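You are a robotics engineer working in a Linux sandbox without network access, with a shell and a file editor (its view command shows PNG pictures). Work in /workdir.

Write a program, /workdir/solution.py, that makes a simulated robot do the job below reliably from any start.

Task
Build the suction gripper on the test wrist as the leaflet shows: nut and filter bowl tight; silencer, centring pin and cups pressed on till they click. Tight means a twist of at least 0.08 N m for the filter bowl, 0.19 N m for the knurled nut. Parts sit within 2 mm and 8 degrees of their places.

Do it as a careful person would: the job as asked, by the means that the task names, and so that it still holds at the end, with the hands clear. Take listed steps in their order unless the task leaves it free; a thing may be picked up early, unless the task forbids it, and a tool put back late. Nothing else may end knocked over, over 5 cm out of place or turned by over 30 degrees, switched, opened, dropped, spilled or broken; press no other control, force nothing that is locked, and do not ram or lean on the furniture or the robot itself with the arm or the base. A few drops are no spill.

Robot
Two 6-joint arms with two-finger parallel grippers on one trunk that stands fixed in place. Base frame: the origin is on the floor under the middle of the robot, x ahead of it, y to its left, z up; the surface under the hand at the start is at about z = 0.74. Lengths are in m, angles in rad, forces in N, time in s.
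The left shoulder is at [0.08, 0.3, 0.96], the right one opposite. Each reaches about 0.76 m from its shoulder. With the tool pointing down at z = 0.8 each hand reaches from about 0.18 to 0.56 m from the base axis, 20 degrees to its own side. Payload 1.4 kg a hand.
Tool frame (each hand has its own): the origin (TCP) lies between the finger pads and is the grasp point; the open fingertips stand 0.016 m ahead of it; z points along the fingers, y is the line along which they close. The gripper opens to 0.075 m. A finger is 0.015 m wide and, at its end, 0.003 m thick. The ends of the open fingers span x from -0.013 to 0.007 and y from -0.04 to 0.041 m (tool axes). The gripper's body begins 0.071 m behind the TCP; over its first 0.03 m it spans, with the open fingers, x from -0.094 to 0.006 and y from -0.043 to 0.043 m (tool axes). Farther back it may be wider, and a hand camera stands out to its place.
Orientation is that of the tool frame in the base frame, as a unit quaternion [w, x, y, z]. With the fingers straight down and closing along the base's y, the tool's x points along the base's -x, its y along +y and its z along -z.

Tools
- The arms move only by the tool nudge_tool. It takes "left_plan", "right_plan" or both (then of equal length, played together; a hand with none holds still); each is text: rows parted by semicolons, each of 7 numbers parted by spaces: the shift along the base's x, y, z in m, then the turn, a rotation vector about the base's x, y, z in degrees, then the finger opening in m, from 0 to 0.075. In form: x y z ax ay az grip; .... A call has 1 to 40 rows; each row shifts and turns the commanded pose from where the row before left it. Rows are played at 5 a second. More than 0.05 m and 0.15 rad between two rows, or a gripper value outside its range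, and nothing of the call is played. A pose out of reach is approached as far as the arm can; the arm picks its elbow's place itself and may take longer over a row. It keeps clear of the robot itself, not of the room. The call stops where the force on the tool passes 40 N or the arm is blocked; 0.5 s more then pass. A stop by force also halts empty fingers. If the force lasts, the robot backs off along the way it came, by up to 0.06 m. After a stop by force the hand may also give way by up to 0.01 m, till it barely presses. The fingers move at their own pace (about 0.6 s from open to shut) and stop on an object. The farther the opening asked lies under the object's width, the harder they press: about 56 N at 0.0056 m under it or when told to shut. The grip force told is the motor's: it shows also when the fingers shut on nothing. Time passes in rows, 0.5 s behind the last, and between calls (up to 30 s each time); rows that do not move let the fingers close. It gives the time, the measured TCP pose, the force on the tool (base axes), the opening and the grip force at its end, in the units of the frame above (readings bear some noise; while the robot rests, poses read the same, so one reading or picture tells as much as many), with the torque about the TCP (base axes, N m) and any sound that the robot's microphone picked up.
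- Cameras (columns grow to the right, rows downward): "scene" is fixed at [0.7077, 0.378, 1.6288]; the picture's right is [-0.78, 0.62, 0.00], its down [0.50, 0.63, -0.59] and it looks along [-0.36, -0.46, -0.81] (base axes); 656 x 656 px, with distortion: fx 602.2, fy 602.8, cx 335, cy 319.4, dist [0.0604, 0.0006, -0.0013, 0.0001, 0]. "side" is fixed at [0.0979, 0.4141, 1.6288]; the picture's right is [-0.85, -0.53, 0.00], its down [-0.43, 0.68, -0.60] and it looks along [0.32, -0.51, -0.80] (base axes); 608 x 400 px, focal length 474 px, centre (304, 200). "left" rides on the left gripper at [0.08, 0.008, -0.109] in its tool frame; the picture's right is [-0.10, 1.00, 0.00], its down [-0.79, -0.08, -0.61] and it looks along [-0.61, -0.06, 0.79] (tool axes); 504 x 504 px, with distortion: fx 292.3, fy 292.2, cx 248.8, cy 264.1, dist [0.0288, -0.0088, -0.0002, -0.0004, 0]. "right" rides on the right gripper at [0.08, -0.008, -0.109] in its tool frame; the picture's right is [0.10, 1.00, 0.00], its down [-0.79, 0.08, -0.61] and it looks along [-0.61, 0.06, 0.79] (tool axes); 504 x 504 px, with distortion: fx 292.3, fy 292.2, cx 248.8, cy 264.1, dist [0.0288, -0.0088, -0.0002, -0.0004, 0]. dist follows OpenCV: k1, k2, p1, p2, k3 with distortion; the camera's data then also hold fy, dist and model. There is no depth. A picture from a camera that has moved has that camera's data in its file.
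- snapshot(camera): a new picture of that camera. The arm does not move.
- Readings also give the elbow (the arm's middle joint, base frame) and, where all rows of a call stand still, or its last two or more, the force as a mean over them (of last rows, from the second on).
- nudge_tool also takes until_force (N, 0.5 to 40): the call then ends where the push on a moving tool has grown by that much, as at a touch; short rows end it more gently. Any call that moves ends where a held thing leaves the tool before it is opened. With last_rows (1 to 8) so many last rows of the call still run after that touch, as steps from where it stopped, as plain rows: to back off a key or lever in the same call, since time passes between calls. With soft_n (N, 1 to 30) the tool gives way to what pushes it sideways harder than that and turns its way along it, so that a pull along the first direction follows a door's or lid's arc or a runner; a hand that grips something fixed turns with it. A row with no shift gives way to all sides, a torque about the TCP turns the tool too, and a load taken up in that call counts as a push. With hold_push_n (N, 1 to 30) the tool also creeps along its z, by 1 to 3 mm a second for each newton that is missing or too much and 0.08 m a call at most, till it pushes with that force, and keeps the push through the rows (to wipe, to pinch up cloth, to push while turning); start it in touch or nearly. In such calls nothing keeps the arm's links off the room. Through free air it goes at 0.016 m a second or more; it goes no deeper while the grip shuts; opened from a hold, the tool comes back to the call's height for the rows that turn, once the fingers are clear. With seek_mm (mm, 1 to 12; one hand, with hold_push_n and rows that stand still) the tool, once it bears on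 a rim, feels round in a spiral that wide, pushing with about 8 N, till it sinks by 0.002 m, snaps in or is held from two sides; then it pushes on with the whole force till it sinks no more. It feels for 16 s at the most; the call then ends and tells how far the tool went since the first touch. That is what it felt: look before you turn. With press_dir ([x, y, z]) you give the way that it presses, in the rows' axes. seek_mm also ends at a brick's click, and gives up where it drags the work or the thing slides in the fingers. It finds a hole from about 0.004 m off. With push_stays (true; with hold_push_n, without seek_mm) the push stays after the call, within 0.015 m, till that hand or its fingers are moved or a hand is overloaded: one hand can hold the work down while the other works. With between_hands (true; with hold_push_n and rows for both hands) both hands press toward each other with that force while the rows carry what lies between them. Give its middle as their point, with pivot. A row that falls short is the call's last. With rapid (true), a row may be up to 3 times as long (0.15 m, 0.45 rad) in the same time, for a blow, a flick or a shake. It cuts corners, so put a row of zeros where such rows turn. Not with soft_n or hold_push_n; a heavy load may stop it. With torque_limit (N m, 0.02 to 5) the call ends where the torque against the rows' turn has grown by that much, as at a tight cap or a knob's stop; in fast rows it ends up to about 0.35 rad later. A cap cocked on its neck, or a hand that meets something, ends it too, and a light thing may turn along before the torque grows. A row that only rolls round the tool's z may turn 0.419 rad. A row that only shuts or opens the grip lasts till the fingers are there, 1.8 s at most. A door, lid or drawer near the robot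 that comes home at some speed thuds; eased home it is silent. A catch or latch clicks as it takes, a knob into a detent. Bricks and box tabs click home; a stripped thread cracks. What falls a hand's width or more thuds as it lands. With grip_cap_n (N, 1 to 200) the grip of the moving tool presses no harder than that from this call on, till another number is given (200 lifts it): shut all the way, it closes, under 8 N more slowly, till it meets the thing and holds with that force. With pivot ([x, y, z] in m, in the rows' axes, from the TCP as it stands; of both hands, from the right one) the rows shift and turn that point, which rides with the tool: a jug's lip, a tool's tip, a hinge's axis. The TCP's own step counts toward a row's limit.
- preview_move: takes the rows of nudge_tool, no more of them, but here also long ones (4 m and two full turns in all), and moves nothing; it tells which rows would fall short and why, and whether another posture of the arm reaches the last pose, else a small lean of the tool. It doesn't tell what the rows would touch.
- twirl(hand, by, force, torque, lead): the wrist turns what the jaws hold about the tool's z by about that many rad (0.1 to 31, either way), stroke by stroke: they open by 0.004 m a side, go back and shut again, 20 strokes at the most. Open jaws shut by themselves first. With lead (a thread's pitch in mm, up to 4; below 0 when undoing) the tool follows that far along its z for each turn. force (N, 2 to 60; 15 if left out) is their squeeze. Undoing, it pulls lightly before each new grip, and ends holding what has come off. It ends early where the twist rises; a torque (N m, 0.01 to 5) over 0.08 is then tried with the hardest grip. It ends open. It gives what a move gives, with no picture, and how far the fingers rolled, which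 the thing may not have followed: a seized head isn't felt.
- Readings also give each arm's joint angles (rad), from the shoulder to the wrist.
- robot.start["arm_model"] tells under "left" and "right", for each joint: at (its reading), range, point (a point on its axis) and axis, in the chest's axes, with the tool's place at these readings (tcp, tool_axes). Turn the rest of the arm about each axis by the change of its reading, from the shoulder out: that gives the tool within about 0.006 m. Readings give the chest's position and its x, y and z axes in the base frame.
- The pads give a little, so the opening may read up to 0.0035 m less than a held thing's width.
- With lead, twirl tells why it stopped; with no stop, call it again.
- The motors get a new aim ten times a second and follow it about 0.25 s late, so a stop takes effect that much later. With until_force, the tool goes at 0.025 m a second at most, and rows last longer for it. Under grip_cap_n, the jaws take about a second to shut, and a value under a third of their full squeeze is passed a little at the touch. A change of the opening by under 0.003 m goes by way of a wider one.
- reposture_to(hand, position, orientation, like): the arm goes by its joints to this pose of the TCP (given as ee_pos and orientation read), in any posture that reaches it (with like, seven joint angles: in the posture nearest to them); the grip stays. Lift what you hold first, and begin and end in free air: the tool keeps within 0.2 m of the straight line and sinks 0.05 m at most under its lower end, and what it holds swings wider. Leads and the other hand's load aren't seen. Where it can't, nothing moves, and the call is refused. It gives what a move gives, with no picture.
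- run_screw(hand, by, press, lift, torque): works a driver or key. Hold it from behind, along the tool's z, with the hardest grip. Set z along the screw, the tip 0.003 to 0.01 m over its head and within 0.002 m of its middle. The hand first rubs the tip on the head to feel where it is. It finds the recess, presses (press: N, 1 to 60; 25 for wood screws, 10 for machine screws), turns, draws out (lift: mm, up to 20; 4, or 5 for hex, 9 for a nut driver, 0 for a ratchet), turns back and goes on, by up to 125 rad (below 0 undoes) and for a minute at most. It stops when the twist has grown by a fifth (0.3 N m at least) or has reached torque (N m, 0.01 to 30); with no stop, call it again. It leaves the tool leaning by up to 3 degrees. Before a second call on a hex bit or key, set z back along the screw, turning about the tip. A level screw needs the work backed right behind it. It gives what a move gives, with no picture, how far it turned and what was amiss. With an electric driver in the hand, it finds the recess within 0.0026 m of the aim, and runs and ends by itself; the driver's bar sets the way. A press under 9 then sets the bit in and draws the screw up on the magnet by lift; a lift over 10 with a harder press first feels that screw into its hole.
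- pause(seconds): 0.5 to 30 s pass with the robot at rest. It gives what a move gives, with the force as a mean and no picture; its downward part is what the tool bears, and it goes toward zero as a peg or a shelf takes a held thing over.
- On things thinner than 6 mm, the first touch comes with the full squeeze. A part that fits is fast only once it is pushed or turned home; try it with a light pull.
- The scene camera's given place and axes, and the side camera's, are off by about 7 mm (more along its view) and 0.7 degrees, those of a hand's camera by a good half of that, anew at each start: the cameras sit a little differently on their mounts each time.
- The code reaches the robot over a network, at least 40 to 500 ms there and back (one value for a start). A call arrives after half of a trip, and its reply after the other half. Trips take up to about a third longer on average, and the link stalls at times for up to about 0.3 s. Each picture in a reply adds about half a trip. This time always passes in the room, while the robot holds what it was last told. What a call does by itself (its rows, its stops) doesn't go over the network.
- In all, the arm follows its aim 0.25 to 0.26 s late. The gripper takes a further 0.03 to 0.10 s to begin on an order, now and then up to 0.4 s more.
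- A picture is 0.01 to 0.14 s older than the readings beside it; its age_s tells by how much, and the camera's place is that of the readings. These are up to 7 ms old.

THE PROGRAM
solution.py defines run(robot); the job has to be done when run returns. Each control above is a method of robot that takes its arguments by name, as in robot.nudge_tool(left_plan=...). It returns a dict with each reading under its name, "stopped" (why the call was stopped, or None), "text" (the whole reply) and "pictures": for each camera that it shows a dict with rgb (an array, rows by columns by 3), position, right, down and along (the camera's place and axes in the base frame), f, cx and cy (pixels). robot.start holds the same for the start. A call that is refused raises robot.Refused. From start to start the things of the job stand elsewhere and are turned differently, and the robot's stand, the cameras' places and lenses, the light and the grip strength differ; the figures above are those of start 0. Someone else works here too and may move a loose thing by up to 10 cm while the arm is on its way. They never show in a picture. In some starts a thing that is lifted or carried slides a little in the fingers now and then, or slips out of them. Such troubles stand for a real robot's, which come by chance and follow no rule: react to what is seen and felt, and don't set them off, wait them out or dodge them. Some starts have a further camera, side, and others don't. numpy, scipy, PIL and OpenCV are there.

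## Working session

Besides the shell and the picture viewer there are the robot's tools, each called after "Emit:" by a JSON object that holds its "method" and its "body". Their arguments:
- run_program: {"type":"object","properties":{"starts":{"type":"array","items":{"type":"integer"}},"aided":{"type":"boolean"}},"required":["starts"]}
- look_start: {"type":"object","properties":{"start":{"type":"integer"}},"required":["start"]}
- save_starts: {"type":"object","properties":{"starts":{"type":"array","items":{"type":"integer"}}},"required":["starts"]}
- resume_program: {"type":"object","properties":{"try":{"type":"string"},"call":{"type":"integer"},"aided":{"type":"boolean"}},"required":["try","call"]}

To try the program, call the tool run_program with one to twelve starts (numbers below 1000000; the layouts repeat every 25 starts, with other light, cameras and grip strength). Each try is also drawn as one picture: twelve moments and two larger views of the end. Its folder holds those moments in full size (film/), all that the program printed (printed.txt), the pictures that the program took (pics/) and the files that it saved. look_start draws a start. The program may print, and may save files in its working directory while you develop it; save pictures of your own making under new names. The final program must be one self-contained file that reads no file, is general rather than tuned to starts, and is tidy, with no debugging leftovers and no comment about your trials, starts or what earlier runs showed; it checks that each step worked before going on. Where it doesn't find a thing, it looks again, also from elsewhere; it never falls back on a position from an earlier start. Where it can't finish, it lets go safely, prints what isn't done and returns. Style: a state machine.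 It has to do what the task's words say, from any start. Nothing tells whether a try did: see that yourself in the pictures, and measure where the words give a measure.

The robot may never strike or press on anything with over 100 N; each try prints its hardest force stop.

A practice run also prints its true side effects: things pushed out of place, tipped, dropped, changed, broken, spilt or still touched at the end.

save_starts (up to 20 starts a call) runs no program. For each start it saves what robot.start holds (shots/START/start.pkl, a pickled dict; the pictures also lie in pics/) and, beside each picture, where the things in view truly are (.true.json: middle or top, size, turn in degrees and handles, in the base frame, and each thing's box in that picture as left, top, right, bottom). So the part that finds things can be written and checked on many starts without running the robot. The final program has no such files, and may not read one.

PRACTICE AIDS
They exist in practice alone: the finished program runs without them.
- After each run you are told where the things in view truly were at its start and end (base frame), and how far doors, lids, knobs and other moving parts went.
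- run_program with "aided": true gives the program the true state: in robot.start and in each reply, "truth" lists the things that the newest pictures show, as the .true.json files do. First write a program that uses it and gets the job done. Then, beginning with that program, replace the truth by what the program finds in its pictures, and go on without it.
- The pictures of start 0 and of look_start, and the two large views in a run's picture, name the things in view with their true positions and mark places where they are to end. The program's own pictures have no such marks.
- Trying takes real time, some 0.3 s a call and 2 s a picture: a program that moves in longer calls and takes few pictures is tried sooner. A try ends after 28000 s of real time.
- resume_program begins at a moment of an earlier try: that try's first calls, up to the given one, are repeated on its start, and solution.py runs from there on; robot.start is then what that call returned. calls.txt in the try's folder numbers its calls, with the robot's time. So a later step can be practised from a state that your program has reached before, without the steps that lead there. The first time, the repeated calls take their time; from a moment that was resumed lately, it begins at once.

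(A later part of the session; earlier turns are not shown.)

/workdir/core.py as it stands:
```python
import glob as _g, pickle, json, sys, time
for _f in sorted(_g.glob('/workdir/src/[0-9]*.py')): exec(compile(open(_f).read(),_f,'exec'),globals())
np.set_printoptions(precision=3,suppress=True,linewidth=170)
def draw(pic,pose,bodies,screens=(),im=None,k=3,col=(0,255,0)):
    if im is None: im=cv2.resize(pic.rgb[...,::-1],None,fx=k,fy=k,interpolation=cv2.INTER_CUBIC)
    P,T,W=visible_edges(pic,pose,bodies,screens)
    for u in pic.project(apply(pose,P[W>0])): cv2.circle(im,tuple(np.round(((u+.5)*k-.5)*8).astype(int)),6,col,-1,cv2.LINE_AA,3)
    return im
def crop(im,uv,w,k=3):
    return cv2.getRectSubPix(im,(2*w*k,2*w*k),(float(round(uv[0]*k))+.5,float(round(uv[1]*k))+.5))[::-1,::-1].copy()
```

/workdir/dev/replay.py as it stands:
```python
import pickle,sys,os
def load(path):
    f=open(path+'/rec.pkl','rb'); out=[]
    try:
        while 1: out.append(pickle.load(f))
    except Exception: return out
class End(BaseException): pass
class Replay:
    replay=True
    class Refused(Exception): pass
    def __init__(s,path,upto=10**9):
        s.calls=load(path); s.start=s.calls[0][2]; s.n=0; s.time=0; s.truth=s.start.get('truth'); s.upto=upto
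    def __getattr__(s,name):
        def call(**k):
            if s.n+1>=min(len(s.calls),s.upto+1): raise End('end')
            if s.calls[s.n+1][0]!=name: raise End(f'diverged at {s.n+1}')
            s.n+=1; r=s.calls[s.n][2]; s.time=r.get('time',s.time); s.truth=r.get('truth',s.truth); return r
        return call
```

```bash
cd /workdir && cat src/75_* src/80_* src/90_*
```

```text
# ---------------------------------------------------------------- the leaflet

STUD_TOP = 145
APPROACH = 0.016


class Seat:
    """A part's place in the gripper, on the part of a base seat or on the test wrist.

    Heights are in mm over the foot of the test wrist: the final one, the gates, where the part's underside meets a pin
    or a hole's rim on the way down, and the one at which it is let go to drop or to be screwed the rest of the way.
    """

    def __init__(self, kind, height, gates, base=None, at=(0, 0), loose=None, lead=0.0, torque=0.0, clicks=False):
        self.kind, self.base, self.lead, self.torque, self.clicks = kind, base, lead * MM, torque, clicks
        self.height, self.loose, self.gates = height * MM, (loose or height) * MM, np.array(gates) * MM
        self.local = frame(np.r_[np.array(at) * MM, self.height - (base.height if base else 0)])
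        self.nominal = base.nominal @ self.local if base else self.local
        self.rest, self.rise = self.loose if torque else self.height, self.gates[0] - self.loose + APPROACH
        self.part, self.done = None, False


def leaflet():
    """The seats in the order in which they are filled."""
    coupling = Seat(COUPLING, 55, [STUD_TOP, 62.7], loose=56.5)
    ejector = Seat(EJECTOR, 67, [STUD_TOP, 74], coupling)
    element = Seat(ELEMENT, 94.5, [110.8], ejector, FILTER_PLACE)
    cartridge = Seat(CARTRIDGE, 75.3, [89], ejector, NOZZLE_PLACE)
    bowl = Seat(BOWL, 89, [114.5], ejector, FILTER_PLACE, loose=94, lead=1.5, torque=0.08)
    silencer = Seat(SILENCER, 89, [105], cartridge, clicks=True)
    manifold = Seat(MANIFOLD, 89, [STUD_TOP, 96], ejector)
    stems = [Seat(STEM, 91, [101], manifold, place) for place in STEM_PLACES]
    keeper = Seat(KEEPER, 104.4, [STUD_TOP, 126], manifold)
    nut = Seat(NUT, 112, [STUD_TOP], loose=120, lead=1.25, torque=0.19)
    cups = [Seat(CUP, 127, [135.5], stem, clicks=True) for stem in stems]
    pin = Seat(PIN, 137, [STUD_TOP], clicks=True)
    return [coupling, ejector, element, cartridge, bowl, silencer, manifold, *stems, keeper, nut, pin, *cups]
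# ---------------------------------------------------------------- seeing

GONE, SEEN, FOUND, PLAIN = 0.22, 0.36, 0.41, 0.46
NEAR = 0.37
ROUGH = [RACK, BOARD]
RACK_PLACE = (0.214, 0.02, 0)


class Cell:
    """The robot at its bench, and what its hand cameras tell of the things on it."""

    def __init__(self, robot):
        self.robot, self.world = robot, World()
        self.arms = [Arm(robot, self.world, side) for side in ("left", "right")]
        self.wrist, self.toppled, self.hints = None, set(), []
        for arm in self.arms:
            self.see_fingers(arm, Picture(robot.start["pictures"][arm.side]))

    def bodies(self, kind):
        return [body for body in self.world.things() if body.kind is kind]

    def loose(self, kind=None):
        """The parts that stand or lie on the table, the surest first."""
        return sorted((body for body in self.world.things() if body.parent is self.world.table
                       and body.kind in ([kind] if kind else PARTS)), key=lambda body: -body.merit - body.sure)

    def missing(self):
        return [kind for kind in PARTS if sum(body.sure for body in self.bodies(kind)) < kind.count]

    def forget(self, body):
        body.known = False
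        if body.sure:
            self.hints.append(np.r_[body.pose[:2, 3], TABLE])

    def screens(self, arm, without=None):
        view = inverse(arm.camera.pose)
        return [(body.shape, view @ body.pose) for body in self.world.things() + [other.hand for other in self.arms]
                if body is not without]

    def see_fingers(self, arm, picture):
        fit = find(picture, [(arm.hand.shape, np.eye(4))], *self.world.expect(arm.hand, arm.camera),
                   self.screens(arm, arm.hand))
        if fit.support > 0.58:
            self.world.learn(arm.hand, arm.camera, fit)

    def see(self, arm, picture, body, slip=None):
        """Fits a known body in the picture: True if it is there, False if not, None if the picture can't tell.

        slip is the covariance of a step that it may or may not have made.
        """
        seen = arm.semblance if body is arm.load else body
        guess, covariance = self.world.expect(seen, arm.camera)
        if picture.shows(apply(guess, body.shape.corners)).mean() < 0.1:
            return None
        model, screens = [(body.shape, np.eye(4))], self.screens(arm, body)
        fit = find(picture, model, guess, covariance, screens)
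        if slip is not None:
            other = find(picture, model, guess, covariance + slip, screens, most=3)
            if other.support > max(fit.support + 0.06, SEEN) and other.count > 0.7 * fit.count:
                body.doubt(slip)
                fit = other
        body.fit = fit
        if fit.count < 30:
            return None
        if fit.support < SEEN or fit.weakest < GONE or fit.surprise > 30:
            return False
        self.world.learn(seen, arm.camera, fit, trusted=body.kind not in ROUGH)
        return True

    def review(self, arm, picture, body):
        """Sees a landmark, and keeps count of whether a loose part is still where it was."""
        there = self.see(arm, picture, body)
        if there is None or body not in self.loose():
            return
        if there:
            body.sure, body.hits, body.merit = True, min(body.hits + 1, 3), 0.7 * body.merit + 0.3 * body.fit.support
        elif np.linalg.norm(body.fit.pose[:3, 3]) < NEAR and body.fit.count > 70:
            body.hits -= 4 if body.fit.support < GONE else 1
            if body.hits < 0:
                self.forget(body)

    def look(self, arm, part=None, slip=None, also=(), search=False):
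        """Takes a picture and fits the landmarks in it, then the part. Tells of the part as see does."""
        self.picture = picture = arm.picture()
        marks = [body for body in self.world.things() if body is not part and (
            search if body.kind in ROUGH else body.parent is self.world.table or body.seat and body.kind.period or body in also)]
        marks.sort(key=lambda body: (body.kind is not WRIST and not body.sure, body.kind in ROUGH, -body.shape.size))
        for body in marks:
            self.review(arm, picture, body)
        there = part and self.see(arm, picture, part, slip)
        if search:
            self.discover_fixtures(arm)
        if search and self.wrist:
            self.discover(arm)
        return there

    def on_bench(self, x, y):
        """Whether a loose part may be there: beside the test wrist, and not under the leaflet."""
        free = (np.abs(x - self.wrist.local[0, 3] + 0.02) < 0.3) & (np.abs(y - self.wrist.local[1, 3] - 0.025) < 0.405)
        for board in self.bodies(BOARD):
            across, back, _ = apply(inverse(board.local), np.stack([x.ravel(), y.ravel(), 0 * x.ravel()], 1)).T
            free &= ((np.abs(across) > 0.216) | (back < -0.005)).reshape(x.shape)
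        return free

    def search(self, arm, region, distance):
        view, rates = self.world.relation(self.world.table, arm.camera)
        return Search(self.picture, view, rates @ self.world.covariance @ rates.T, self.screens(arm), region, distance)

    def discover_fixtures(self, arm):
        """Searches the last picture for the test wrist, with the rack bolted down beside it, and the leaflet behind."""
        if not self.wrist:
            self.wrist = self.discover_fixture(arm, WRIST, lambda x, y: (x > 0.25) & (x < 0.7), 0.55)
            if not self.wrist:
                return
            Body(self.world, RACK, self.wrist, frame(RACK_PLACE), spread((6, 6, 0.2), (0.1, 0.1, 1)))
        ahead, left = self.wrist.local[:2, 3]
        if not self.bodies(BOARD):
            self.discover_fixture(arm, BOARD, lambda x, y: (np.abs(x - ahead - 0.2) < 0.12) & (np.abs(y - left) < 0.2), 0.8)

    def discover_fixture(self, arm, kind, region, distance):
        search = self.search(arm, region, distance)
        for pose in search.propose(templates_of(kind)[0]):
            body = self.place(kind, pose, 30)
            fit = find(self.picture, [(body.shape, np.eye(4))], *self.world.expect(body, arm.camera), search.screens, 4)
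            body.known = fit.weakest > FOUND and fit.count > 0.5 * len(kind.shape.edges)
            if body.known:
                self.world.learn(body, arm.camera, fit, trusted=False)
                return body

    def discover(self, arm):
        """Searches the last picture for what is missing, large things first, and for what looks like it."""
        missing = self.missing()
        if not missing:
            return
        search = self.search(arm, self.on_bench, NEAR)
        small = [kind for kind in PARTS if not kind.period and (kind in missing or kind.colour in ("white", "steel"))]
        for kinds in ([kind for kind in missing if kind.period], small):
            finds = [Find(search, template, pose) for kind in kinds
                     for template in templates_of(kind)[:None if kind in self.toppled and kind in missing else 1]
                     for pose in search.propose(template)]
            for found in sorted(finds, key=lambda found: -found.merit):
                if found.merit > FOUND and (found.cover & search.free).sum() > 0.4 * found.cover.sum():
                    body = self.place(found.kind, found.pose, 30)
                    fit = Fit(self.picture, [(body.shape, np.eye(4))], *self.world.expect(body, arm.camera),
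                              search.screens, found.fitted, (1.3, 0.9))
                    self.world.learn(body, arm.camera, fit, trusted=False)
                    body.merit, search.free = found.merit, search.free & ~found.cover

    def place(self, kind, pose, doubt, body=None):
        """A body at a pose on the table, within doubt (mm). Beside a fixture it may rest on that."""
        if not body:
            spares = [node for node in self.world.nodes if isinstance(node, Body) and not node.known]
            body = spares[0] if spares else Body(self.world, kind, None, pose, np.zeros((6, 6)))
            body.sure, body.hits, body.visits = False, 0, 0
        beside = kind not in FIXTURES and any(
            other.shape.distance(apply(inverse(other.pose) @ self.world.table.pose @ pose, kind.shape.corners)).min() < 0.004
            for other in self.bodies(WRIST) + self.bodies(RACK))
        lying = abs(pose[2, 2]) < 0.99
        tilt = 12 if lying and beside else 5 if lying else 0.15
        errors = spread((doubt, doubt, 3 if beside else 1 if lying else 0.2), (tilt, tilt, 1.5 + doubt / 4))
        body.kind, body.seat = kind, None
        body.put(self.world.table, pose, about(kind.shape.middle * UP, in_own_axes(pose, errors)))
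        return body
# ---------------------------------------------------------------- the state machine

MOST_ATTEMPTS, MOST_SETBACKS, MOST_VIEWS = 14, 10, 90


class GiveUp(Exception):
    """The job can't be finished."""


class Job(Bench):
    """Each state is a method that does one step, checks it and returns the next state."""

    def __init__(self, robot):
        super().__init__(robot)
        self.seats, self.seat, self.part, self.move, self.insertion = leaflet(), None, None, None, None
        self.attempts, self.setbacks, self.views, self.trouble, self.regrasp = 0, 0, 0, None, False
        self.lookouts = [(y, turn) for turn in (0.0, 0.5, -0.5) for y in (-0.2, 0.1, -0.45, 0.35)]
        self.trials, self.tour, self.early = list(itertools.product(self.arms, (0.4, -0.4))), [], []

    def run(self):
        state = self.locate
        while state:
            try:
                state = state()
            except GiveUp as reason:
                print(f"Giving up: {reason}.")
                state = self.abandon
            except Exception as trouble:
                self.trouble, state = trouble, self.recover

    # -- finding things

    def glance(self, point, distance, turn=0.0, arms=None):
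        if self.go_to_view(point, distance, turn, arms):
            self.look(self.arm, search=True)

    def locate(self):
        """Looks from high up for the test wrist and the leaflet."""
        if self.lookouts and not self.bodies(BOARD):
            y, turn = self.lookouts.pop(0)
            self.glance(np.array([0.5, y, TABLE]), 0.4, turn)
            return self.locate
        if not self.wrist:
            raise GiveUp("the test wrist wasn't found")
        self.lookouts, self.unseen = [], 0.05
        self.trials.sort(key=lambda trial: trial[0] is not self.arm)
        return self.calibrate

    def calibrate(self):
        """Shows each arm the test wrist from two sides, which tells how far the arm is off its readings."""
        if not self.trials:
            return self.begin_survey
        arm, turn = self.trials.pop(0)
        self.glance(apply(self.wrist.pose, UP * 0.04), 0.28, turn, [arm])
        return self.calibrate

    def begin_survey(self):
        rows = [(x, y) for k, y in enumerate((0.11, 0.29, -0.07, -0.25)) for x in (0.11, -0.04, -0.19)[::(-1) ** k]]
        self.tour = [(np.r_[self.wrist.pose[:2, 3] + row, TABLE], turn) for turn in (0.0, 0.6, -0.6) for row in rows]
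        self.views, self.unseen = 0, 0.05
        return self.survey

    def survey(self):
        """Looks round until every part has been seen twice, or there is nowhere left to look."""
        unsure = [part for part in self.loose() if not part.sure and part.visits < 2]
        self.views += 1
        if self.views > MOST_VIEWS or not (unsure or self.missing() and (self.hints or self.tour)):
            self.hints, self.tour, self.unseen = [], [], 0.0
            self.early = [part for part in self.loose() if part.sure and (not stands(part.pose) or self.walled_in(part))]
            return self.choose
        if unsure:
            part = min(unsure, key=lambda part: np.linalg.norm((part.pose - self.arm.hand.pose)[:2, 3]))
            part.visits += 1
            self.glance(part.pose[:3, 3], 0.24, 0.4 * (-1) ** part.visits)
        elif self.hints:
            self.glance(self.hints.pop(), 0.27)
        else:
            point, turn = self.tour.pop(0)
            self.toppled.update(self.missing() if turn else ())
            self.glance(point, 0.27, turn)
        return self.survey

    # -- deciding

    def open_seat(self, kind=None):
        """The next seat to be filled, of all or for a kind of part; of like ones, the farthest from the robot."""
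        seats = [seat for seat in self.seats if not seat.done and kind in (None, seat.kind)]
        return max((seat for seat in seats if seat.kind is seats[0].kind), default=None,
                   key=lambda seat: round(self.place_of(seat)[0, 3] / 0.02))

    def walled_in(self, part):
        """Whether the growing gripper would keep the hand from the part."""
        if not self.open_seat(part.kind) or np.linalg.norm((part.pose - self.wrist.pose)[:2, 3]) > 0.25:
            return False
        last = max(k for k, seat in enumerate(self.seats) if seat.kind is part.kind)
        coming = [(seat.kind.shape, self.place_of(seat)) for seat in self.seats[:last] if not seat.part]
        earlier = [other for other in self.loose() if PARTS.index(other.kind) <= PARTS.index(part.kind)]
        now, then = (Carry(self.arms, self.obstacles(*earlier, further=further), part).least() for further in ([], coming))
        return then > max(now + 1, 1.5 * EASY)

    def neighbours(self, parts):
        return [other for other in self.loose() if other not in parts and self.open_seat(other.kind) and any(
            np.linalg.norm((other.pose - part.pose)[:2, 3]) < 0.06 + part.shape.radius + other.shape.radius for part in parts)]

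    def plan(self, part, may_seat=True):
        seat = self.open_seat(part.kind)
        goals = alike(part.kind, shifted(self.place_of(seat), UP * (seat.loose - seat.height)))
        return Carry(self.arms, self.obstacles(part), part).best(goals, seat.rise, may_seat and seat is self.seat)

    def choose(self):
        """Picks the next move: first what can't wait, then the part that is due, else what stands in its way."""
        self.seat, self.part, self.attempts = self.open_seat(), None, self.attempts + 1
        if not self.seat:
            return self.finish
        if self.attempts > MOST_ATTEMPTS:
            raise GiveUp(f"the {self.seat.kind.name} couldn't be fitted")
        if self.seat.part:
            return self.screw
        if self.hints and self.missing():
            return self.begin_survey
        due = self.loose(self.seat.kind)
        early = [part for part in self.loose() if part in self.early and self.open_seat(part.kind)]
        for part in early * (self.attempts < MOST_ATTEMPTS / 2) + due + self.neighbours(due):
            self.part, self.move = part, self.plan(part, stands(part.pose))
            if self.move.arm:
                return self.approach
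        raise GiveUp(f"the {self.seat.kind.name} " + ("can't be reached" if due else "wasn't found"))

    # -- moving a part

    def approach(self):
        """Hovers over the part. If it isn't quite as it was thought to be, the move is planned anew."""
        part, move, before = self.part, self.move, self.part.local
        self.use(move.arm)
        self.travel(move.arm, shifted(part.pose @ move.grasp, UP * HOVER), move.opening)
        self.sight(part, search=bool(self.missing()))
        step = step_between(before, part.local)
        changed = np.linalg.norm(step[:3]) > 6 * MM or np.linalg.norm(step[3:6 if part.kind.period else 5]) > 5 * DEG
        return self.choose if changed else self.pick

    def pick(self):
        self.regrasp = not stands(self.part.pose)
        self.take(self.part, self.move.grasp)
        return self.carry

    def carry(self):
        """Plans the way on with the part as it really lies in the fingers."""
        self.regrasp |= self.check_load() is False
        self.move = self.plan(self.part, not self.regrasp)
        if not self.move.arm:
            raise Trouble(f"there is no place for the {self.part.kind.name}")
        return self.insert if self.move.home else self.relay

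    def relay(self):
        self.set_down(self.move.goal)
        self.early = [part for part in self.early if part is not self.part or not stands(part.pose)]
        return self.choose

    def insert(self):
        self.insertion = Insertion(self, self.seat, self.move.goal)
        self.insertion.run()
        return self.release

    def release(self):
        self.let_go(self.wrist)
        return self.check

    def check(self):
        """Makes sure that the part sits where it belongs, if need be from other sides. One that doesn't is taken anew."""
        seat, part, insertion, there = self.seat, self.part, self.insertion, False
        for turn in (None, 0.5, -0.5):
            if turn is None or self.go_to_view(self.place_of(seat)[:3, 3], 0.22, turn):
                there = insertion.locate()
                if there and insertion.seated:
                    insertion.assume(max(insertion.offset[2], seat.height) if seat.torque else seat.height, SEATED)
                    part.seat, seat.part, self.part = seat, part, None
                    return self.screw if seat.torque else self.done
        part.hand_over(self.world.table, spread(0.5, 0.5))
        self.insertion = None
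        if not there:
            raise Lost(f"the {part.kind.name} isn't in its seat")
        return self.choose

    def screw(self):
        Screwing(self, self.seat).run()
        return self.done

    def done(self):
        self.seat.done, self.attempts, self.setbacks, self.insertion, self.snags = True, 0, 0, None, []
        return self.choose

    # -- when something goes wrong

    def recover(self):
        """Gets the hand clear. A part that it still holds is tried once more, then taken anew; a lost one is sought."""
        arm, part, self.setbacks = self.arm, self.part, self.setbacks + 1
        if self.setbacks > MOST_SETBACKS:
            raise GiveUp(self.trouble)
        if not isinstance(self.trouble, Lost):
            self.snags.append(arm.hand.pose)
        arm.relax()
        if self.holds() and arm.clicked and self.insertion and self.seat.clicks:
            self.insertion.pressed = True
            return self.release
        if self.holds():
            self.regrasp, self.insertion = self.regrasp or self.setbacks % 2 == 0, None
            self.lift()
            return self.carry
        if part and self.insertion and np.hypot(*self.insertion.offset[:2]) < 0.01:
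            return self.release if arm.load else self.check
        self.insertion = None
        if arm.load or part and isinstance(self.trouble, Lost):
            self.toppled.add(part.kind)
            self.forget(part)
            arm.load = self.part = None
        if arm.opening > 2 * MM and arm.grip == 0:
            arm.set_grip(min(arm.opening + 2 * RELEASE_GAP + 2 * MM, WIDE_OPEN))
        if self.wrist and arm.hand.pose[2, 3] < TABLE + 0.2:
            self.lift()
        return self.locate if self.lookouts else self.calibrate if self.trials else self.survey if self.tour else self.choose

    def abandon(self):
        """Puts down what is held and clears the hands."""
            if self.holds():
                self.lift()
                move = self.plan(self.arm.load, False)
                if move.arm:
                    self.set_down(move.goal)
            if self.holds():
                pose = self.arm.hand.pose
                drop = apply(self.arm.load.pose, self.arm.load.shape.corners)[:, 2].min() - TABLE
                with contextlib.suppress(Stopped):
                    self.arm.follow(self.arm.line(shifted(pose, -UP * drop), 0.005), touching=True, until_force=12)
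                self.let_go(self.world.table)
        return self.finish

    def finish(self):
        for arm in sorted(self.arms, key=lambda arm: arm is not self.arm):
                self.park(arm)
        undone = [seat.kind.name + " (not tight)" * bool(seat.part) for seat in self.seats if not seat.done]
        print("Not done: " + ", ".join(undone) if undone else "The suction gripper is built.")


def run(robot):
    Job(robot).run()
```

```bash
cd /workdir && cat src/85_* src/87_*
```

```text
# ---------------------------------------------------------------- handling

SEATED = spread((0.25, 0.25, 0.3), (0.2, 0.2, 0.7))
SEAT_SLACK = 2 * MM
GRASP_ERRORS = np.r_[1.8 * MM, 1.8 * MM, 1.3 * MM, 2.5 * DEG, 2.5 * DEG, 2.5 * DEG]
GATE_ERRORS = np.r_[0.55 * MM, 0.55 * MM, 2 * MM, 1.5 * DEG, 1.5 * DEG, 1.5 * DEG]
PECKS = np.array([(0, 0), (0, 0), (1, 0), (-1, 0), (0, 1), (0, -1), (1.8, 0), (-1.8, 0), (0.9, 1.5), (-0.9, -1.5)]) * MM
OVER_GATE, THROUGH_GATE = 3 * MM, 3.8 * MM


class Lost(Trouble):
    """The part isn't where it was thought to be."""


def nudge_of(part):
    """The covariance of a small step that a part on the table may have made."""
    step = spread((5, 5, 0.01), (0.01, 0.01, 8)) if stands(part.pose) else spread((5, 5, 2), (14, 14, 10))
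    return about(part.shape.middle * UP, in_own_axes(part.pose, step))


def slide_of(part, size):
    """The covariance of a slide between the pads, which is mostly up or down."""
    upward, into_part = np.r_[part.pose[2, :3], 0, 0, 0] * 2 * size * MM, adjoint(inverse(part.local))
    step = about(PAD, spread(np.array([0.6, 0.4, 0.6]) * size, np.array([1, 3, 1]) * size))
    return into_part @ step @ into_part.T + np.outer(upward, upward) + spread(0.2, (0.3, 0.3, 1.5))


class Bench(Cell):
    """The things that the hands can do. One arm works at a time, and the other is parked."""

    def __init__(self, robot):
        super().__init__(robot)
        self.arm, self.unseen, self.snags = self.arms[1], STUD_TOP * MM, []

    def obstacles(self, *without, further=()):
        return Obstacles(self.world, self.wrist, without, self.unseen, further, self.snags)

    def carrier_of(self, seat):
        return seat.base.part if seat.base else self.wrist

    def place_of(self, seat):
        carrier = self.carrier_of(seat)
        return carrier.pose @ seat.local if carrier else self.wrist.pose @ seat.nominal

    def unsettle(self):
        """The plates on the stud may have turned within their play."""
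        for body in self.world.things():
            if body.seat and body.kind.period:
                body.doubt(spread((0.1, 0.1, 0), (0, 0, 0.7)))

    def travel(self, arm, pose, opening=None):
        if arm.hand.solve(pose)[1] < 0.02:
            raise Trouble("a place is out of reach")
        self.travel_to(arm, arm.hand.joints_for(pose), opening)

    def travel_to(self, arm, joints, opening=None):
        shortfall, stations = find_way(arm, self.obstacles(), joints, max(arm.opening, opening or 0))
        if shortfall > 0.012:
            raise Trouble("there is no clear way")
        if stations:
            arm.follow(arm.legs(stations), grips=opening)

    def park(self, arm):
        joints = np.array([0.35 if arm.side == "right" else -0.35, -0.1, 1.95, 0.9, np.pi / 2, 0])
        if np.abs(arm.joints - joints).max() > 0.1:
            self.switch_to(arm)
            self.travel_to(arm, joints)

    def switch_to(self, arm):
        """A stop of one arm shifts the other's aim too, so that is set anew."""
        if arm is not self.arm:
            self.arm = arm
            arm.reset_aim()

    def use(self, arm):
        for other in self.arms:
            if other is not arm:
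                self.park(other)
        self.switch_to(arm)

    def go_to_view(self, point, distance, turn=0.0, arms=None):
        """Brings a hand camera to bear on the point. Tells whether any can."""
        arms = arms or sorted(self.arms, key=lambda arm: arm is not self.arm)
        for further in (0, 0.04, 0.08):
            arm, pose = best_view(arms, self.obstacles(), point, distance + further, turn)
            if arm:
                self.use(arm)
                self.travel(arm, pose, 0.0)
                return True
        return False

    def sight(self, part, search=False):
        """Looks at a part that should be at rest where it was last seen."""
        if self.look(self.arm, part, nudge_of(part), search=search) is False:
            raise Lost(f"the {part.kind.name} isn't where it was")

    def take(self, part, grasp):
        arm = self.arm
        arm.follow(arm.line(shifted(part.pose @ grasp, UP * 0.014)))
        self.sight(part)
        arm.follow(arm.line(part.pose @ grasp, 0.004))
        arm.trim(part.pose @ grasp, PAD, GRASP_ERRORS, 3)
        self.look(arm, part, nudge_of(part))
        arm.trim(part.pose @ grasp, PAD, 1.5 * GRASP_ERRORS, 2)
        if np.abs(arm.miss(part.pose @ grasp, PAD) / GRASP_ERRORS).max() > 2.5:
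            raise Trouble(f"the hand doesn't get down to the {part.kind.name}")
        self.grip(part)
        self.lift()

    def grip(self, part):
        """Shuts the fingers, which centres the part between them and squares it to their pads."""
        arm = self.arm
        arm.relax(0.0)
        if not -5 * MM < arm.opening - part.kind.width < 3 * MM:
            raise Lost(f"the fingers missed the {part.kind.name}")
        part.hand_over(arm.hand, np.zeros((6, 6)))
        part.doubt(in_own_axes(part.local, spread((0.3, 2, 0.3), (1.5, 0.5, 1.5))))
        across, own = part.local[1, :3], self.world.own(part)
        middle = UP * part.kind.heights[0]
        rates = [np.r_[across, np.cross(middle, across)] @ own, np.r_[0, 0, 0, np.cross(UP, across)] @ own]
        self.world.measure(np.array(rates), -np.array([apply(part.local, middle)[1], across[2]]),
                           np.diag([0.4 * MM, 0.6 * DEG]) ** 2)
        arm.semblance.follow(part, arm.camera)
        arm.load, arm.clicked = part, False

    def holds(self):
        return self.arm.load and self.arm.opening > self.arm.load.kind.width - 5 * MM

    def check_load(self, also=()):
        """Looks how the load lies in the fingers now. Tells of it as see does."""
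        arm, part = self.arm, self.arm.load
        if not self.holds():
            raise Lost(f"the {part.kind.name} has left the fingers")
        part.doubt(spread(0.3, 0.6) if arm.touching else spread(0.1, 0.15))
        there = self.look(arm, part, slide_of(part, 1), also)
        return self.see(arm, self.picture, part, slide_of(part, 3)) if there is False else there

    def let_go(self, parent):
        arm, part = self.arm, self.arm.load
        arm.relax()
        part.hand_over(parent, spread(1, 2))
        arm.set_grip(min(WIDE_OPEN, part.kind.width + 2 * RELEASE_GAP))
        arm.load = None
        self.lift()

    def lift(self):
        """Takes the hand up, and a load off the stud; by the shoulder alone where the arm can't reach that."""
        arm, length = self.arm, CLEAR
        if arm.load:
            x, y, z = arm.load.pose[:3, 3] - self.wrist.pose[:3, 3]
            length = max(length, (STUD_TOP * MM + APPROACH - z) * (np.hypot(x, y) < 0.008))
        pose = shifted(arm.hand.pose, UP * length) if length > CLEAR else arm.clear_of(arm.hand.pose)
        if arm.hand.solve(pose)[1] < 0.02:
            arm.inch(SHOULDER * -2 * length, 6)
        else:
            arm.follow(arm.line(pose, 0.007))

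    def set_down(self, goal):
        arm, part, table = self.arm, self.arm.load, self.world.table
        rest = inverse(table.pose) @ goal
        self.travel(arm, shifted(goal, UP * 0.025) @ inverse(part.local))
        for height, pace in ((0.006, 0.006), (-0.004, 0.002)):
            self.check_load()
            arm.follow(arm.line(shifted(table.pose @ rest, UP * height) @ inverse(part.local), pace), touching=height < 0)
        self.check_load()
        self.let_go(table)
        pose = frame(np.r_[part.local[:2, 3], rest[2, 3]], rotation(UP * yaw_of(part.local @ inverse(rest))) @ rest[:3, :3])
        self.sight(self.place(part.kind, pose, 2, part))


class Insertion:
    """Takes a held part down into its seat."""

    def __init__(self, bench, seat, goal):
        self.bench, self.arm, self.seat, self.part = bench, bench.arm, seat, bench.arm.load
        self.yaw = yaw_of(inverse(bench.place_of(seat)) @ goal)
        self.pressed = False
        if seat.kind.period:
            self.yaw -= wrap(self.yaw, seat.kind.period)

    @property
    def origin(self):
        """The seat's frame, taken down to the foot of the test wrist."""
        place = self.bench.place_of(self.seat)
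        return frame(place[:3, 3] - UP * self.seat.height, yaw=yaw_of(place) + self.yaw)

    @property
    def offset(self):
        return base_step(self.origin, self.part.pose)

    @property
    def point(self):
        return self.part.local[:3, 3]

    @property
    def seated(self):
        x, y, z = self.offset[:3]
        return np.hypot(x, y) < SEAT_SLACK and z < self.seat.rest + SEAT_SLACK and (self.pressed or not self.seat.clicks)

    def assume(self, height, covariance):
        """Takes the part to be over its seat, at that height."""
        local = self.seat.local @ frame(UP * (height - self.seat.height), yaw=self.yaw)
        self.part.put(self.bench.carrier_of(self.seat), local, covariance)

    def locate(self):
        """Looks for the part once it is let go: in its seat, or caught on the way there. Tells whether it was seen."""
        bench, seat = self.bench, self.seat
        self.assume(seat.rest, SEATED + spread((0, 0, 0.7), 0))
        if bench.look(bench.arm, self.part, spread(2, 3)) and (self.pressed or self.part.fit.support > PLAIN):
            return True
        for gate in seat.gates[seat.gates < STUD_TOP * MM]:
            self.assume(gate, spread(1.5, (2, 2, 8)))
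            if bench.see(bench.arm, bench.picture, self.part) and self.part.fit.support > PLAIN:
                return True
        return False

    def tool(self, height, shift=(0, 0), yaw=0.0):
        return shifted(self.origin @ frame(UP * height, yaw=yaw), np.r_[shift, 0]) @ inverse(self.part.local)

    def look(self):
        if self.arm.touching:
            self.bench.unsettle()
        return self.bench.check_load([self.seat.base.part] if self.seat.base else [])

    def past(self, gate):
        """Looks whether the part is through the gate; if not, it is wiggled first."""
        self.look()
        if self.offset[2] > gate - THROUGH_GATE:
            self.wiggle(5)
            self.look()
        if self.offset[2] > gate - THROUGH_GATE:
            self.arm.relax()
        return self.offset[2] < gate - THROUGH_GATE or self.seat.clicks and self.arm.clicked

    def run(self):
        self.bench.travel(self.arm, self.tool(self.seat.gates[0] + APPROACH))
        self.arm.clicked = False
        if self.look() is False:
            raise Trouble(f"the {self.part.kind.name} has shifted in the fingers")
        self.enter(self.seat.gates[0])
        for gate in self.seat.gates[1:]:
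            self.pass_gate(gate)
        self.lower()
        self.press_home()
        self.pressed = True

    def enter(self, gate):
        """Lines the part up in free air and lowers it by the shoulder alone, which keeps to a known arc."""
        arm = self.arm
        for peck in PECKS:
            arm.follow(arm.line(self.tool(gate + OVER_GATE + MM), 0.003))
            self.look()
            arc = arm.chain.rates(arm.joints, self.part.pose[:3, 3])[:3, 1]
            outward = unit(arm.hand.pose[:2, 0] * -1)
            shift = peck @ np.array([outward, outward[::-1] * (-1, 1)]) + arc[:2] / arc[2] * (OVER_GATE + MM)
            arm.trim(self.tool(gate + OVER_GATE, shift), self.point, GATE_ERRORS)
            arm.inch(SHOULDER * (gate - 2 * THROUGH_GATE - self.offset[2]) / arc[2], 5, touching=True)
            if self.past(gate):
                return
            arm.follow(arm.line(self.tool(gate + 0.012), 0.005))
        raise Trouble(f"the {self.part.kind.name} doesn't go on")

    def wiggle(self, force, radius=0.025):
        """Bears down and circles with the wrist."""
        arm = self.arm
        rates = arm.chain.rates(arm.joints, self.part.pose[:3, 3])
        middle = arm.joints + arm.sag(arm.joints) + arm.friction.lead(SHOULDER) - force * rates[2] / STIFFNESS
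        angles = np.arange(16) * np.pi / 4
        circle_ = np.zeros((16, 6))
        circle_[:, 3], circle_[:, 4] = radius * np.cos(angles), radius * np.sin(angles)
        arm.play([middle, *(middle + circle_), middle, middle], touching=True)

    def pass_gate(self, gate):
        """Goes on down a pin that already guides the part, to where its turn must match too."""
        arm = self.arm
        for yaw in np.array([0, 0, 1.2, -1.2, 2.5, -2.5]) * DEG:
            arm.follow(arm.line(self.tool(gate + OVER_GATE, yaw=yaw), 0.005), touching=True)
            self.look()
            arm.follow(arm.line(self.tool(max(gate - 2 * THROUGH_GATE, self.seat.height - MM), yaw=yaw), 0.002), force=2)
            if self.past(gate):
                return
        raise Trouble(f"the {self.part.kind.name} doesn't go down")

    def lower(self):
        """Lowers the part till something carries it."""
        rest, before = self.seat.loose, np.inf
        while rest + 2 * MM < self.offset[2] < before - 4 * MM:
            before = self.offset[2]
            self.arm.follow(self.arm.line(self.tool(max(before - 10 * MM, rest - MM)), 0.003), force=1)
            self.look()

    def press_home(self):
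        """Presses ever harder, till the part is down and, if it is to click, has clicked."""
        arm, seat = self.arm, self.seat
        for force in (3, 6, 10, 14, 18, 23, 28)[:None if seat.clicks else 3]:
            arm.follow([arm.hand.joints_for(self.tool(self.offset[2] - 2 * MM))] * 4, force=force)
            self.look()
            down = self.offset[2] < seat.loose + SEAT_SLACK
            if arm.clicked if seat.clicks else down:
                return
            if not down and force <= 10:
                self.wiggle(force)
        if not down:
            raise Trouble(f"the {self.part.kind.name} doesn't go home")
# ---------------------------------------------------------------- screwing

TURN_GAP = 6 * MM
TURN_STEP = 10 * DEG
RUNNING_TWIST, SPARE_TWIST, WRIST_FRICTION = 0.25, 0.3, 0.08


class Screwing:
    """Turns a part that sits on its thread, stroke by stroke. The hand goes round the part's own axis."""

    def __init__(self, bench, seat):
        self.bench, self.seat, self.part = bench, seat, seat.part
        self.opening = self.part.kind.width + 2 * TURN_GAP
        self.arm, self.grasp, self.sweep, self.entry = self.longest_stroke(bench.arms)

    @property
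    def left(self):
        """The thread's length that is still to go."""
        return self.part.local[2, 3] - self.seat.local[2, 3]

    @property
    def angle(self):
        """How far the hand stands clockwise from the start of its stroke."""
        return wrap(-yaw_of(self.arm.hand.pose @ inverse(self.grasp)) - self.sweep / 2) + self.sweep / 2

    @property
    def twist(self):
        """The torque with which the part resists."""
        return self.arm.reply[self.arm.side + "_wrist_torque"][2]

    def tool(self, angle):
        return frame(self.part.pose[:3, 3], yaw=-angle) @ self.grasp

    def longest_stroke(self, arms):
        """The arm and the first grasp with which the hand gets the farthest round the part, that angle, and the one at
        which the hand has the most room to come and go."""
        kind, obstacles, best = self.part.kind, self.bench.obstacles(self.part), (0,)
        top, yaws = frame(self.part.pose[:3, 3]), np.arange(17, -18, -1) * TURN_STEP
        bottom = shifted(top, -UP * self.left)
        for arm, tilt in itertools.product(arms, np.arange(0, 46, 5) * DEG):
            grasps = np.array([grasp_frame(yaw, tilt, kind.heights[0]) for yaw in yaws])
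            free = np.minimum(arm.hand.solve(top @ grasps)[1], arm.hand.solve(bottom @ grasps)[1]) > JOINT_ROOM + 0.03
            if free.sum() - 5 * tilt <= best[0]:
                continue
            free[free] = [cramp(obstacles, kind, pose, TURN_GAP) < 1.2 for pose in bottom @ grasps[free]]
            room = arm.hand.solve(np.array([arm.clear_of(pose) for pose in top @ grasps]))[1]
            for run in np.split(np.arange(len(yaws)), np.flatnonzero(np.diff(free)) + 1):
                if free[run[0]] and len(run) > max(3, best[0] + 5 * tilt) and room[run].max() > JOINT_ROOM:
                    entry = np.argmax(np.minimum(room[run], 0.2) - 0.01 * np.abs(yaws[run] - yaws[run].mean()))
                    best = (len(run) - 5 * tilt, arm, grasps[run[0]], (len(run) - 1) * TURN_STEP, entry * TURN_STEP)
        if not best[0]:
            raise Trouble(f"no hand has room to turn the {kind.name}")
        return best[1:]

    def arc(self, angle, pace):
        """Rows of joints that take the hand round to the angle, by about pace a row."""
        hand, start = self.arm.hand, self.angle
        shares = eased(int(abs(angle - start) / pace) + 2)
        poses = np.array([self.tool(start + share * (angle - start)) for share in shares])
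        joints = hand.solve(poses)[0]
        first, last = self.arm.joints - hand.solve(self.tool(start))[0], hand.joints_for(poses[-1]) - joints[-1]
        return list(joints + np.outer((1 - shares) ** 3, first) + np.outer(shares, last))

    def run(self):
        arm = self.arm
        self.bench.use(arm)
        self.bench.travel(arm, arm.clear_of(self.tool(self.entry)), self.opening)
        self.bench.look(arm, self.part)
        arm.follow(arm.line(self.tool(self.entry), 0.006))
        strokes = int(1.5 * (self.seat.loose - self.seat.height) / self.seat.lead * 2 * np.pi / self.sweep) + 3
        tight = any(not self.stroke() and self.tighten() for _ in range(strokes))
        arm.follow(self.arc(self.entry, 9 * DEG))
        self.bench.lift()
        if not tight:
            raise Trouble(f"the {self.part.kind.name} doesn't get tight")

    def stroke(self):
        """Turns the part as far as the hand can; False if it resisted."""
        self.take_hold(0.0)
        self.turn(self.angle + DEG, DEG)
        near = self.left < 1.5 * MM + self.seat.lead
        free = self.turn(self.sweep, 7 * DEG, torque_limit=RUNNING_TWIST * (1 if near else 2)) and self.twist < RUNNING_TWIST
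        self.release()
        return free

    def tighten(self):
        """Leads the hand on by an angle that the soft wrist turns into a known twist. The part is tight if it bears
        that three times running, at the end of its thread."""
        self.take_hold(max(self.sweep / 2 - 0.3, 0))
        twists, borne = [], 0.0
        while len(twists) < 3 or len(twists) < 9 and 0.04 < borne < self.seat.torque + 0.08:
            self.turn(self.angle + (self.seat.torque + SPARE_TWIST) / STIFFNESS[5], 0.02)
            twists.append(self.twist - WRIST_FRICTION)
            borne = np.mean(twists[-3:])
        self.release()
        return borne > self.seat.torque + 0.02 and self.left < SEAT_SLACK

    def take_hold(self, angle):
        arm = self.arm
        arm.follow(self.arc(angle, 9 * DEG))
        self.bench.look(arm, self.part, spread((0.01, 0.01, 1.5), 0.01))
        arm.trim(self.tool(angle), PAD, 1.5 * GRASP_ERRORS, 2)
        arm.relax(0.0)
        if abs(arm.opening - self.part.kind.width) > 4 * MM:
            raise Trouble(f"the fingers missed the {self.part.kind.name}")

    def release(self):
        self.arm.relax(self.opening)
        self.bench.unsettle()

    def turn(self, angle, pace, **options):
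        """Turns on to the angle; False if the twist ended that early."""
        start = self.angle
        try:
            self.arm.follow(self.arc(angle, pace), force=1.5, **options)
        except Stopped:
            return False
        finally:
            advance = max(self.angle - start, 0) / (2 * np.pi) * self.seat.lead
            self.part.local = shifted(self.part.local, -UP * min(advance, max(self.left, 0)))
            self.part.doubt(spread((0, 0, 0.25 * advance / MM), 0))
        return True
```

```bash
cd /workdir && cat dev/trace.py build.py dev/ov.py
```

```text
import sys as _sys
def mmdeg(v): return np.r_[v[:3]/MM,v[3:]/DEG]
def _nm(b): return b.kind.name.split()[-1][:4]
def overlay(cell,arm,pic,k=2):
    im=cv2.resize(pic.rgb[...,::-1],None,fx=k,fy=k,interpolation=cv2.INTER_CUBIC)
    for b in cell.world.things():
        pose=inverse(arm.camera.pose)@b.pose
        if not pic.shows(apply(pose,b.shape.corners)).any(): continue
        P,T,W=visible_edges(pic,pose,[(b.shape,np.eye(4))],cell.screens(arm,b))
        for u in pic.project(apply(pose,P[W>0])): cv2.circle(im,tuple(np.round(((u+.5)*k-.5)*8).astype(int)),4,(0,255,0),-1,cv2.LINE_AA,3)
    return im[::-1,::-1]
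def _state(arm):
    r=arm.reply; s=arm.side
    return '%s lag %s F %s T %s op %.1f/%d %s %s'%(s[0],((arm.aim-arm.joints)*1000).round().astype(int).tolist(),r[s+'_force'],r[s+'_wrist_torque'],r[s+'_opening']*1000,r[s+'_finger_force'],r['stopped'] or '',[l for l in r['text'].split('\n') if 'hear' in l] or '')
def _truth(part):
    T=[t for t in (REC.truth or []) if t['name']==part.kind.name]
    if not T: return ''
    c=apply(part.pose,part.kind.shape.middle*(0,0,1)); t=min(T,key=lambda t:np.linalg.norm(t['centre']-c))
    return 'true %s %s yaw %s tilt %s err %s'%(t['centre'],t['foot_top_z'],t['yaw'],t['tilt'],((c-t['centre'])*1000).round(1))
def _wrap(cls,name,after):
    f=getattr(cls,name)
    def g(self,*a,**k):
        r=None
        try: r=f(self,*a,**k); return r
        finally: after(self,r,*a,**k)
    setattr(cls,name,g)
_SEEN={}; _VIEWS=open('views.pkl','wb')
def _see(self,r,arm,pic,body,slip=None):
    if r is not None: _SEEN[body]='%s:%s%.2f/%d/%d'%(_nm(body),'+' if r else '-',body.fit.support,body.fit.count,body.fit.surprise)
_wrap(Cell,'see',_see)
def _look(self,r,arm,part=None,*a,**k):
    import pickle
    log('  look',_SEEN.get(part,'?') if part else '',_SEEN.get(self.wrist,''),'%d/%d'%(sum('+' in v for v in _SEEN.values()),len(_SEEN)),*[v for b,v in _SEEN.items() if ':-' in v and b is not part and b is not self.wrist],_truth(part) if part else ''); _SEEN.clear()
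    pickle.dump((REC.n,arm.side,arm.opening,arm.camera.pose,arm.hand.pose,[(b.kind.name,b.pose,b is part) for b in self.world.things()]),_VIEWS); _VIEWS.flush()
_wrap(Cell,'look',_look)
_wrap(Cell,'forget',lambda s,r,b:log('# forget',_nm(b),b.pose[:3,3].round(3).tolist(),b.sure))
def _disc(s,r,arm):
    for b in s.loose():
        if not b.sure and getattr(b,'_t',None) is not b.kind: b._t=b.kind; log('# new',_nm(b),b.pose[:3,3].round(3).tolist(),'tilt %d merit %.2f'%(lean_of(b.pose)/DEG,b.merit))
        if b.sure: b._t=None
_wrap(Cell,'discover',_disc)
_wrap(Arm,'play',lambda s,r,aims,*a,**k:log('   ',_sys._getframe(2).f_code.co_name,_sys._getframe(3).f_code.co_name,len(aims),_state(s)))
_wrap(Screwing,'turn',lambda s,r,*a,**k:log('*',_nm(s.part),_sys._getframe(2).f_code.co_name,r,'left %.1f angle %d/%d twist %.2f'%(s.left/MM,s.angle/DEG,s.sweep/DEG,s.twist),'CLICK' if s.arm.clicked else ''))
_wrap(Insertion,'look',lambda s,r:log('*',_nm(s.part),_sys._getframe(2).f_code.co_name if _sys._getframe(2).f_code.co_name!='past' else _sys._getframe(3).f_code.co_name+'?',r,mmdeg(s.offset).round(1),s.arm.reply[s.arm.side+'_force'],'CLICK' if s.arm.clicked else ''))
def _load(s,r,*a):
    p=s.arm.load; d=mmdeg(base_step(s._held,p.local)) if p and getattr(s,'_held',None) is not None else np.zeros(6)
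    if p: s._held=p.local
    if np.abs(d/(1.5,1.5,1.5,3,3,3)).max()>1: log('# slid',_nm(p),d.round(1),r)
_wrap(Bench,'check_load',_load)
_wrap(Bench,'grip',lambda s,r,p:setattr(s,'_held',p.local))
def _move(s):
    m=s.move
    return '%s %s cost %.1f %s psi %d'%(_nm(s.part),'home' if m.home else 'aside',m.cost,m.arm.side,np.degrees(np.arctan2(-m.grasp[2,0],-m.grasp[2,2]))) if m and m.arm and s.part else ''
_wrap(Job,'choose',lambda s,r:log('===== choose',r and r.__name__,_move(s),s.part.pose[:3,3].round(3).tolist() if s.part else ''))
_wrap(Job,'carry',lambda s,r:log('===== carry',_move(s)))
_wrap(Job,'check',lambda s,r:log('===== check',r and r.__name__))
_wrap(Insertion,'locate',lambda s,r:log('* locate',r,mmdeg(s.offset).round(1)))
_wrap(Job,'begin_survey',lambda s,r:log('===== survey',[k.name for k in s.missing()]))
_rec=Job.recover
def _recover(s):
    log('===== TROUBLE',s.trouble)
    if not isinstance(s.trouble,Trouble):
        import traceback; traceback.print_exception(s.trouble,file=LOG); log('===== BUG',repr(s.trouble)); print('BUG',repr(s.trouble)[:80])
    return _rec(s)
Job.recover=_recover
_wrap(Job,'abandon',lambda s,r:log('===== TROUBLE abandon'))
_wrap(Job,'finish',lambda s,r:log('===== finish',sum(x.done for x in s.seats)))
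import glob,sys
files=sorted(glob.glob('/workdir/src/[0-9]*.py'))
if len(sys.argv)>1 and sys.argv[1]=='final': src='\n'.join(open(f).read() for f in files)
else: src='\n'.join(open(f).read() for f in files+sys.argv[1:]+['/workdir/dev/rec.py'])
open('/workdir/solution.py','w').write(src)
"""ov.py RUN n1,n2.. [half-width] [zoom] [raw]: pictures of looks with the models drawn, cropped round the part"""
exec(open('/workdir/core.py').read()); exec(open('/workdir/dev/replay.py').read()); sys.path.insert(0,'/workdir'); from util import *
K={k.name:k for k in PARTS+FIXTURES}
def views(run):
    f=open(run+'/views.pkl','rb'); out={}
    try:
        while 1: v=pickle.load(f); out[v[0]]=v
    except Exception: return out
if __name__=='__main__':
    a=sys.argv[1:]+[None]*4; ims=[]; w=int(a[2] or 75); k=float(a[3] or 2)
    for spec in a[0].split('+'):
      run,ns=spec.split(':'); run='runs/'+run.replace('s','_start'); C=load(run); V=views(run)
      for n in map(int,ns.split(',')):
        n=min(V,key=lambda m:abs(m-n)); _,side,op,cam,hand,things=V[n]; pic=Picture(C[n][2]['pictures'][side]); v=inverse(cam)
        B=[(K[nm].shape,v@p,me) for nm,p,me in things]+[(hand_shape(round(op/MM,1),False),v@hand,False)]
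        im=cv2.resize(pic.rgb[...,::-1],None,fx=k,fy=k,interpolation=cv2.INTER_CUBIC)
        if a[1]!='raw':
          for sh,p,me in B:
            if pic.shows(apply(p,sh.corners)).any(): draw(pic,p,[(sh,np.eye(4))],[(s2,p2) for s2,p2,_ in B if s2 is not sh or p2 is not p],im,k,(0,0,255) if me else (0,255,0))
        c=[apply(p,sh.middle) for sh,p,me in B if me]; uv=pic.project(c[0]) if c and w<250 else np.array([252,252.])
        im=cv2.getRectSubPix(im,(int(2*w*k),)*2,(float(round(uv[0]*k)),float(round(uv[1]*k))))[::-1,::-1].copy(); cv2.putText(im,str(n),(2,12),0,.45,(0,255,255)); ims.append(im)
    montage(ims,max(1,min(len(ims),int(1600/(2*w*k)))),'v/a.png')
```

```bash
cd /workdir && python build.py dev/trace.py dev/drops.py && cat dev/rec.py
```

```text
import pickle as _pk, time as _tm
np.set_printoptions(precision=2,suppress=True,linewidth=200)
class Recorder:
    def __init__(s,robot):
        s._r=robot; s.start=robot.start; s.Refused=robot.Refused; s.n=0; s.time=robot.start['time']; s.truth=robot.start.get('truth')
        s._f=open('rec.pkl','wb'); _pk.dump(('start',{},robot.start),s._f)
    def __getattr__(s,name):
        def call(**k):
            r=getattr(s._r,name)(**k); s.n+=1; s.time=r.get('time',s.time); s.truth=r.get('truth',s.truth)
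            _pk.dump((name,k,r),s._f); s._f.flush(); return r
        return call
_run=run
def run(robot):
    global REC,LOG
    REC=robot if type(robot).__name__=='Replay' else Recorder(robot); LOG=open('log.txt','w'); t=_tm.process_time()
    try: _run(REC)
    except Exception:
        import traceback; traceback.print_exc(file=LOG); print('CRASH',traceback.format_exc()[-200:])
    finally: print('calls',REC.n,'sim',REC.time,'cpu',round(_tm.process_time()-t)); LOG.close()
def log(*a):
    print(REC.n,REC.time,*a,file=LOG,flush=True)
```

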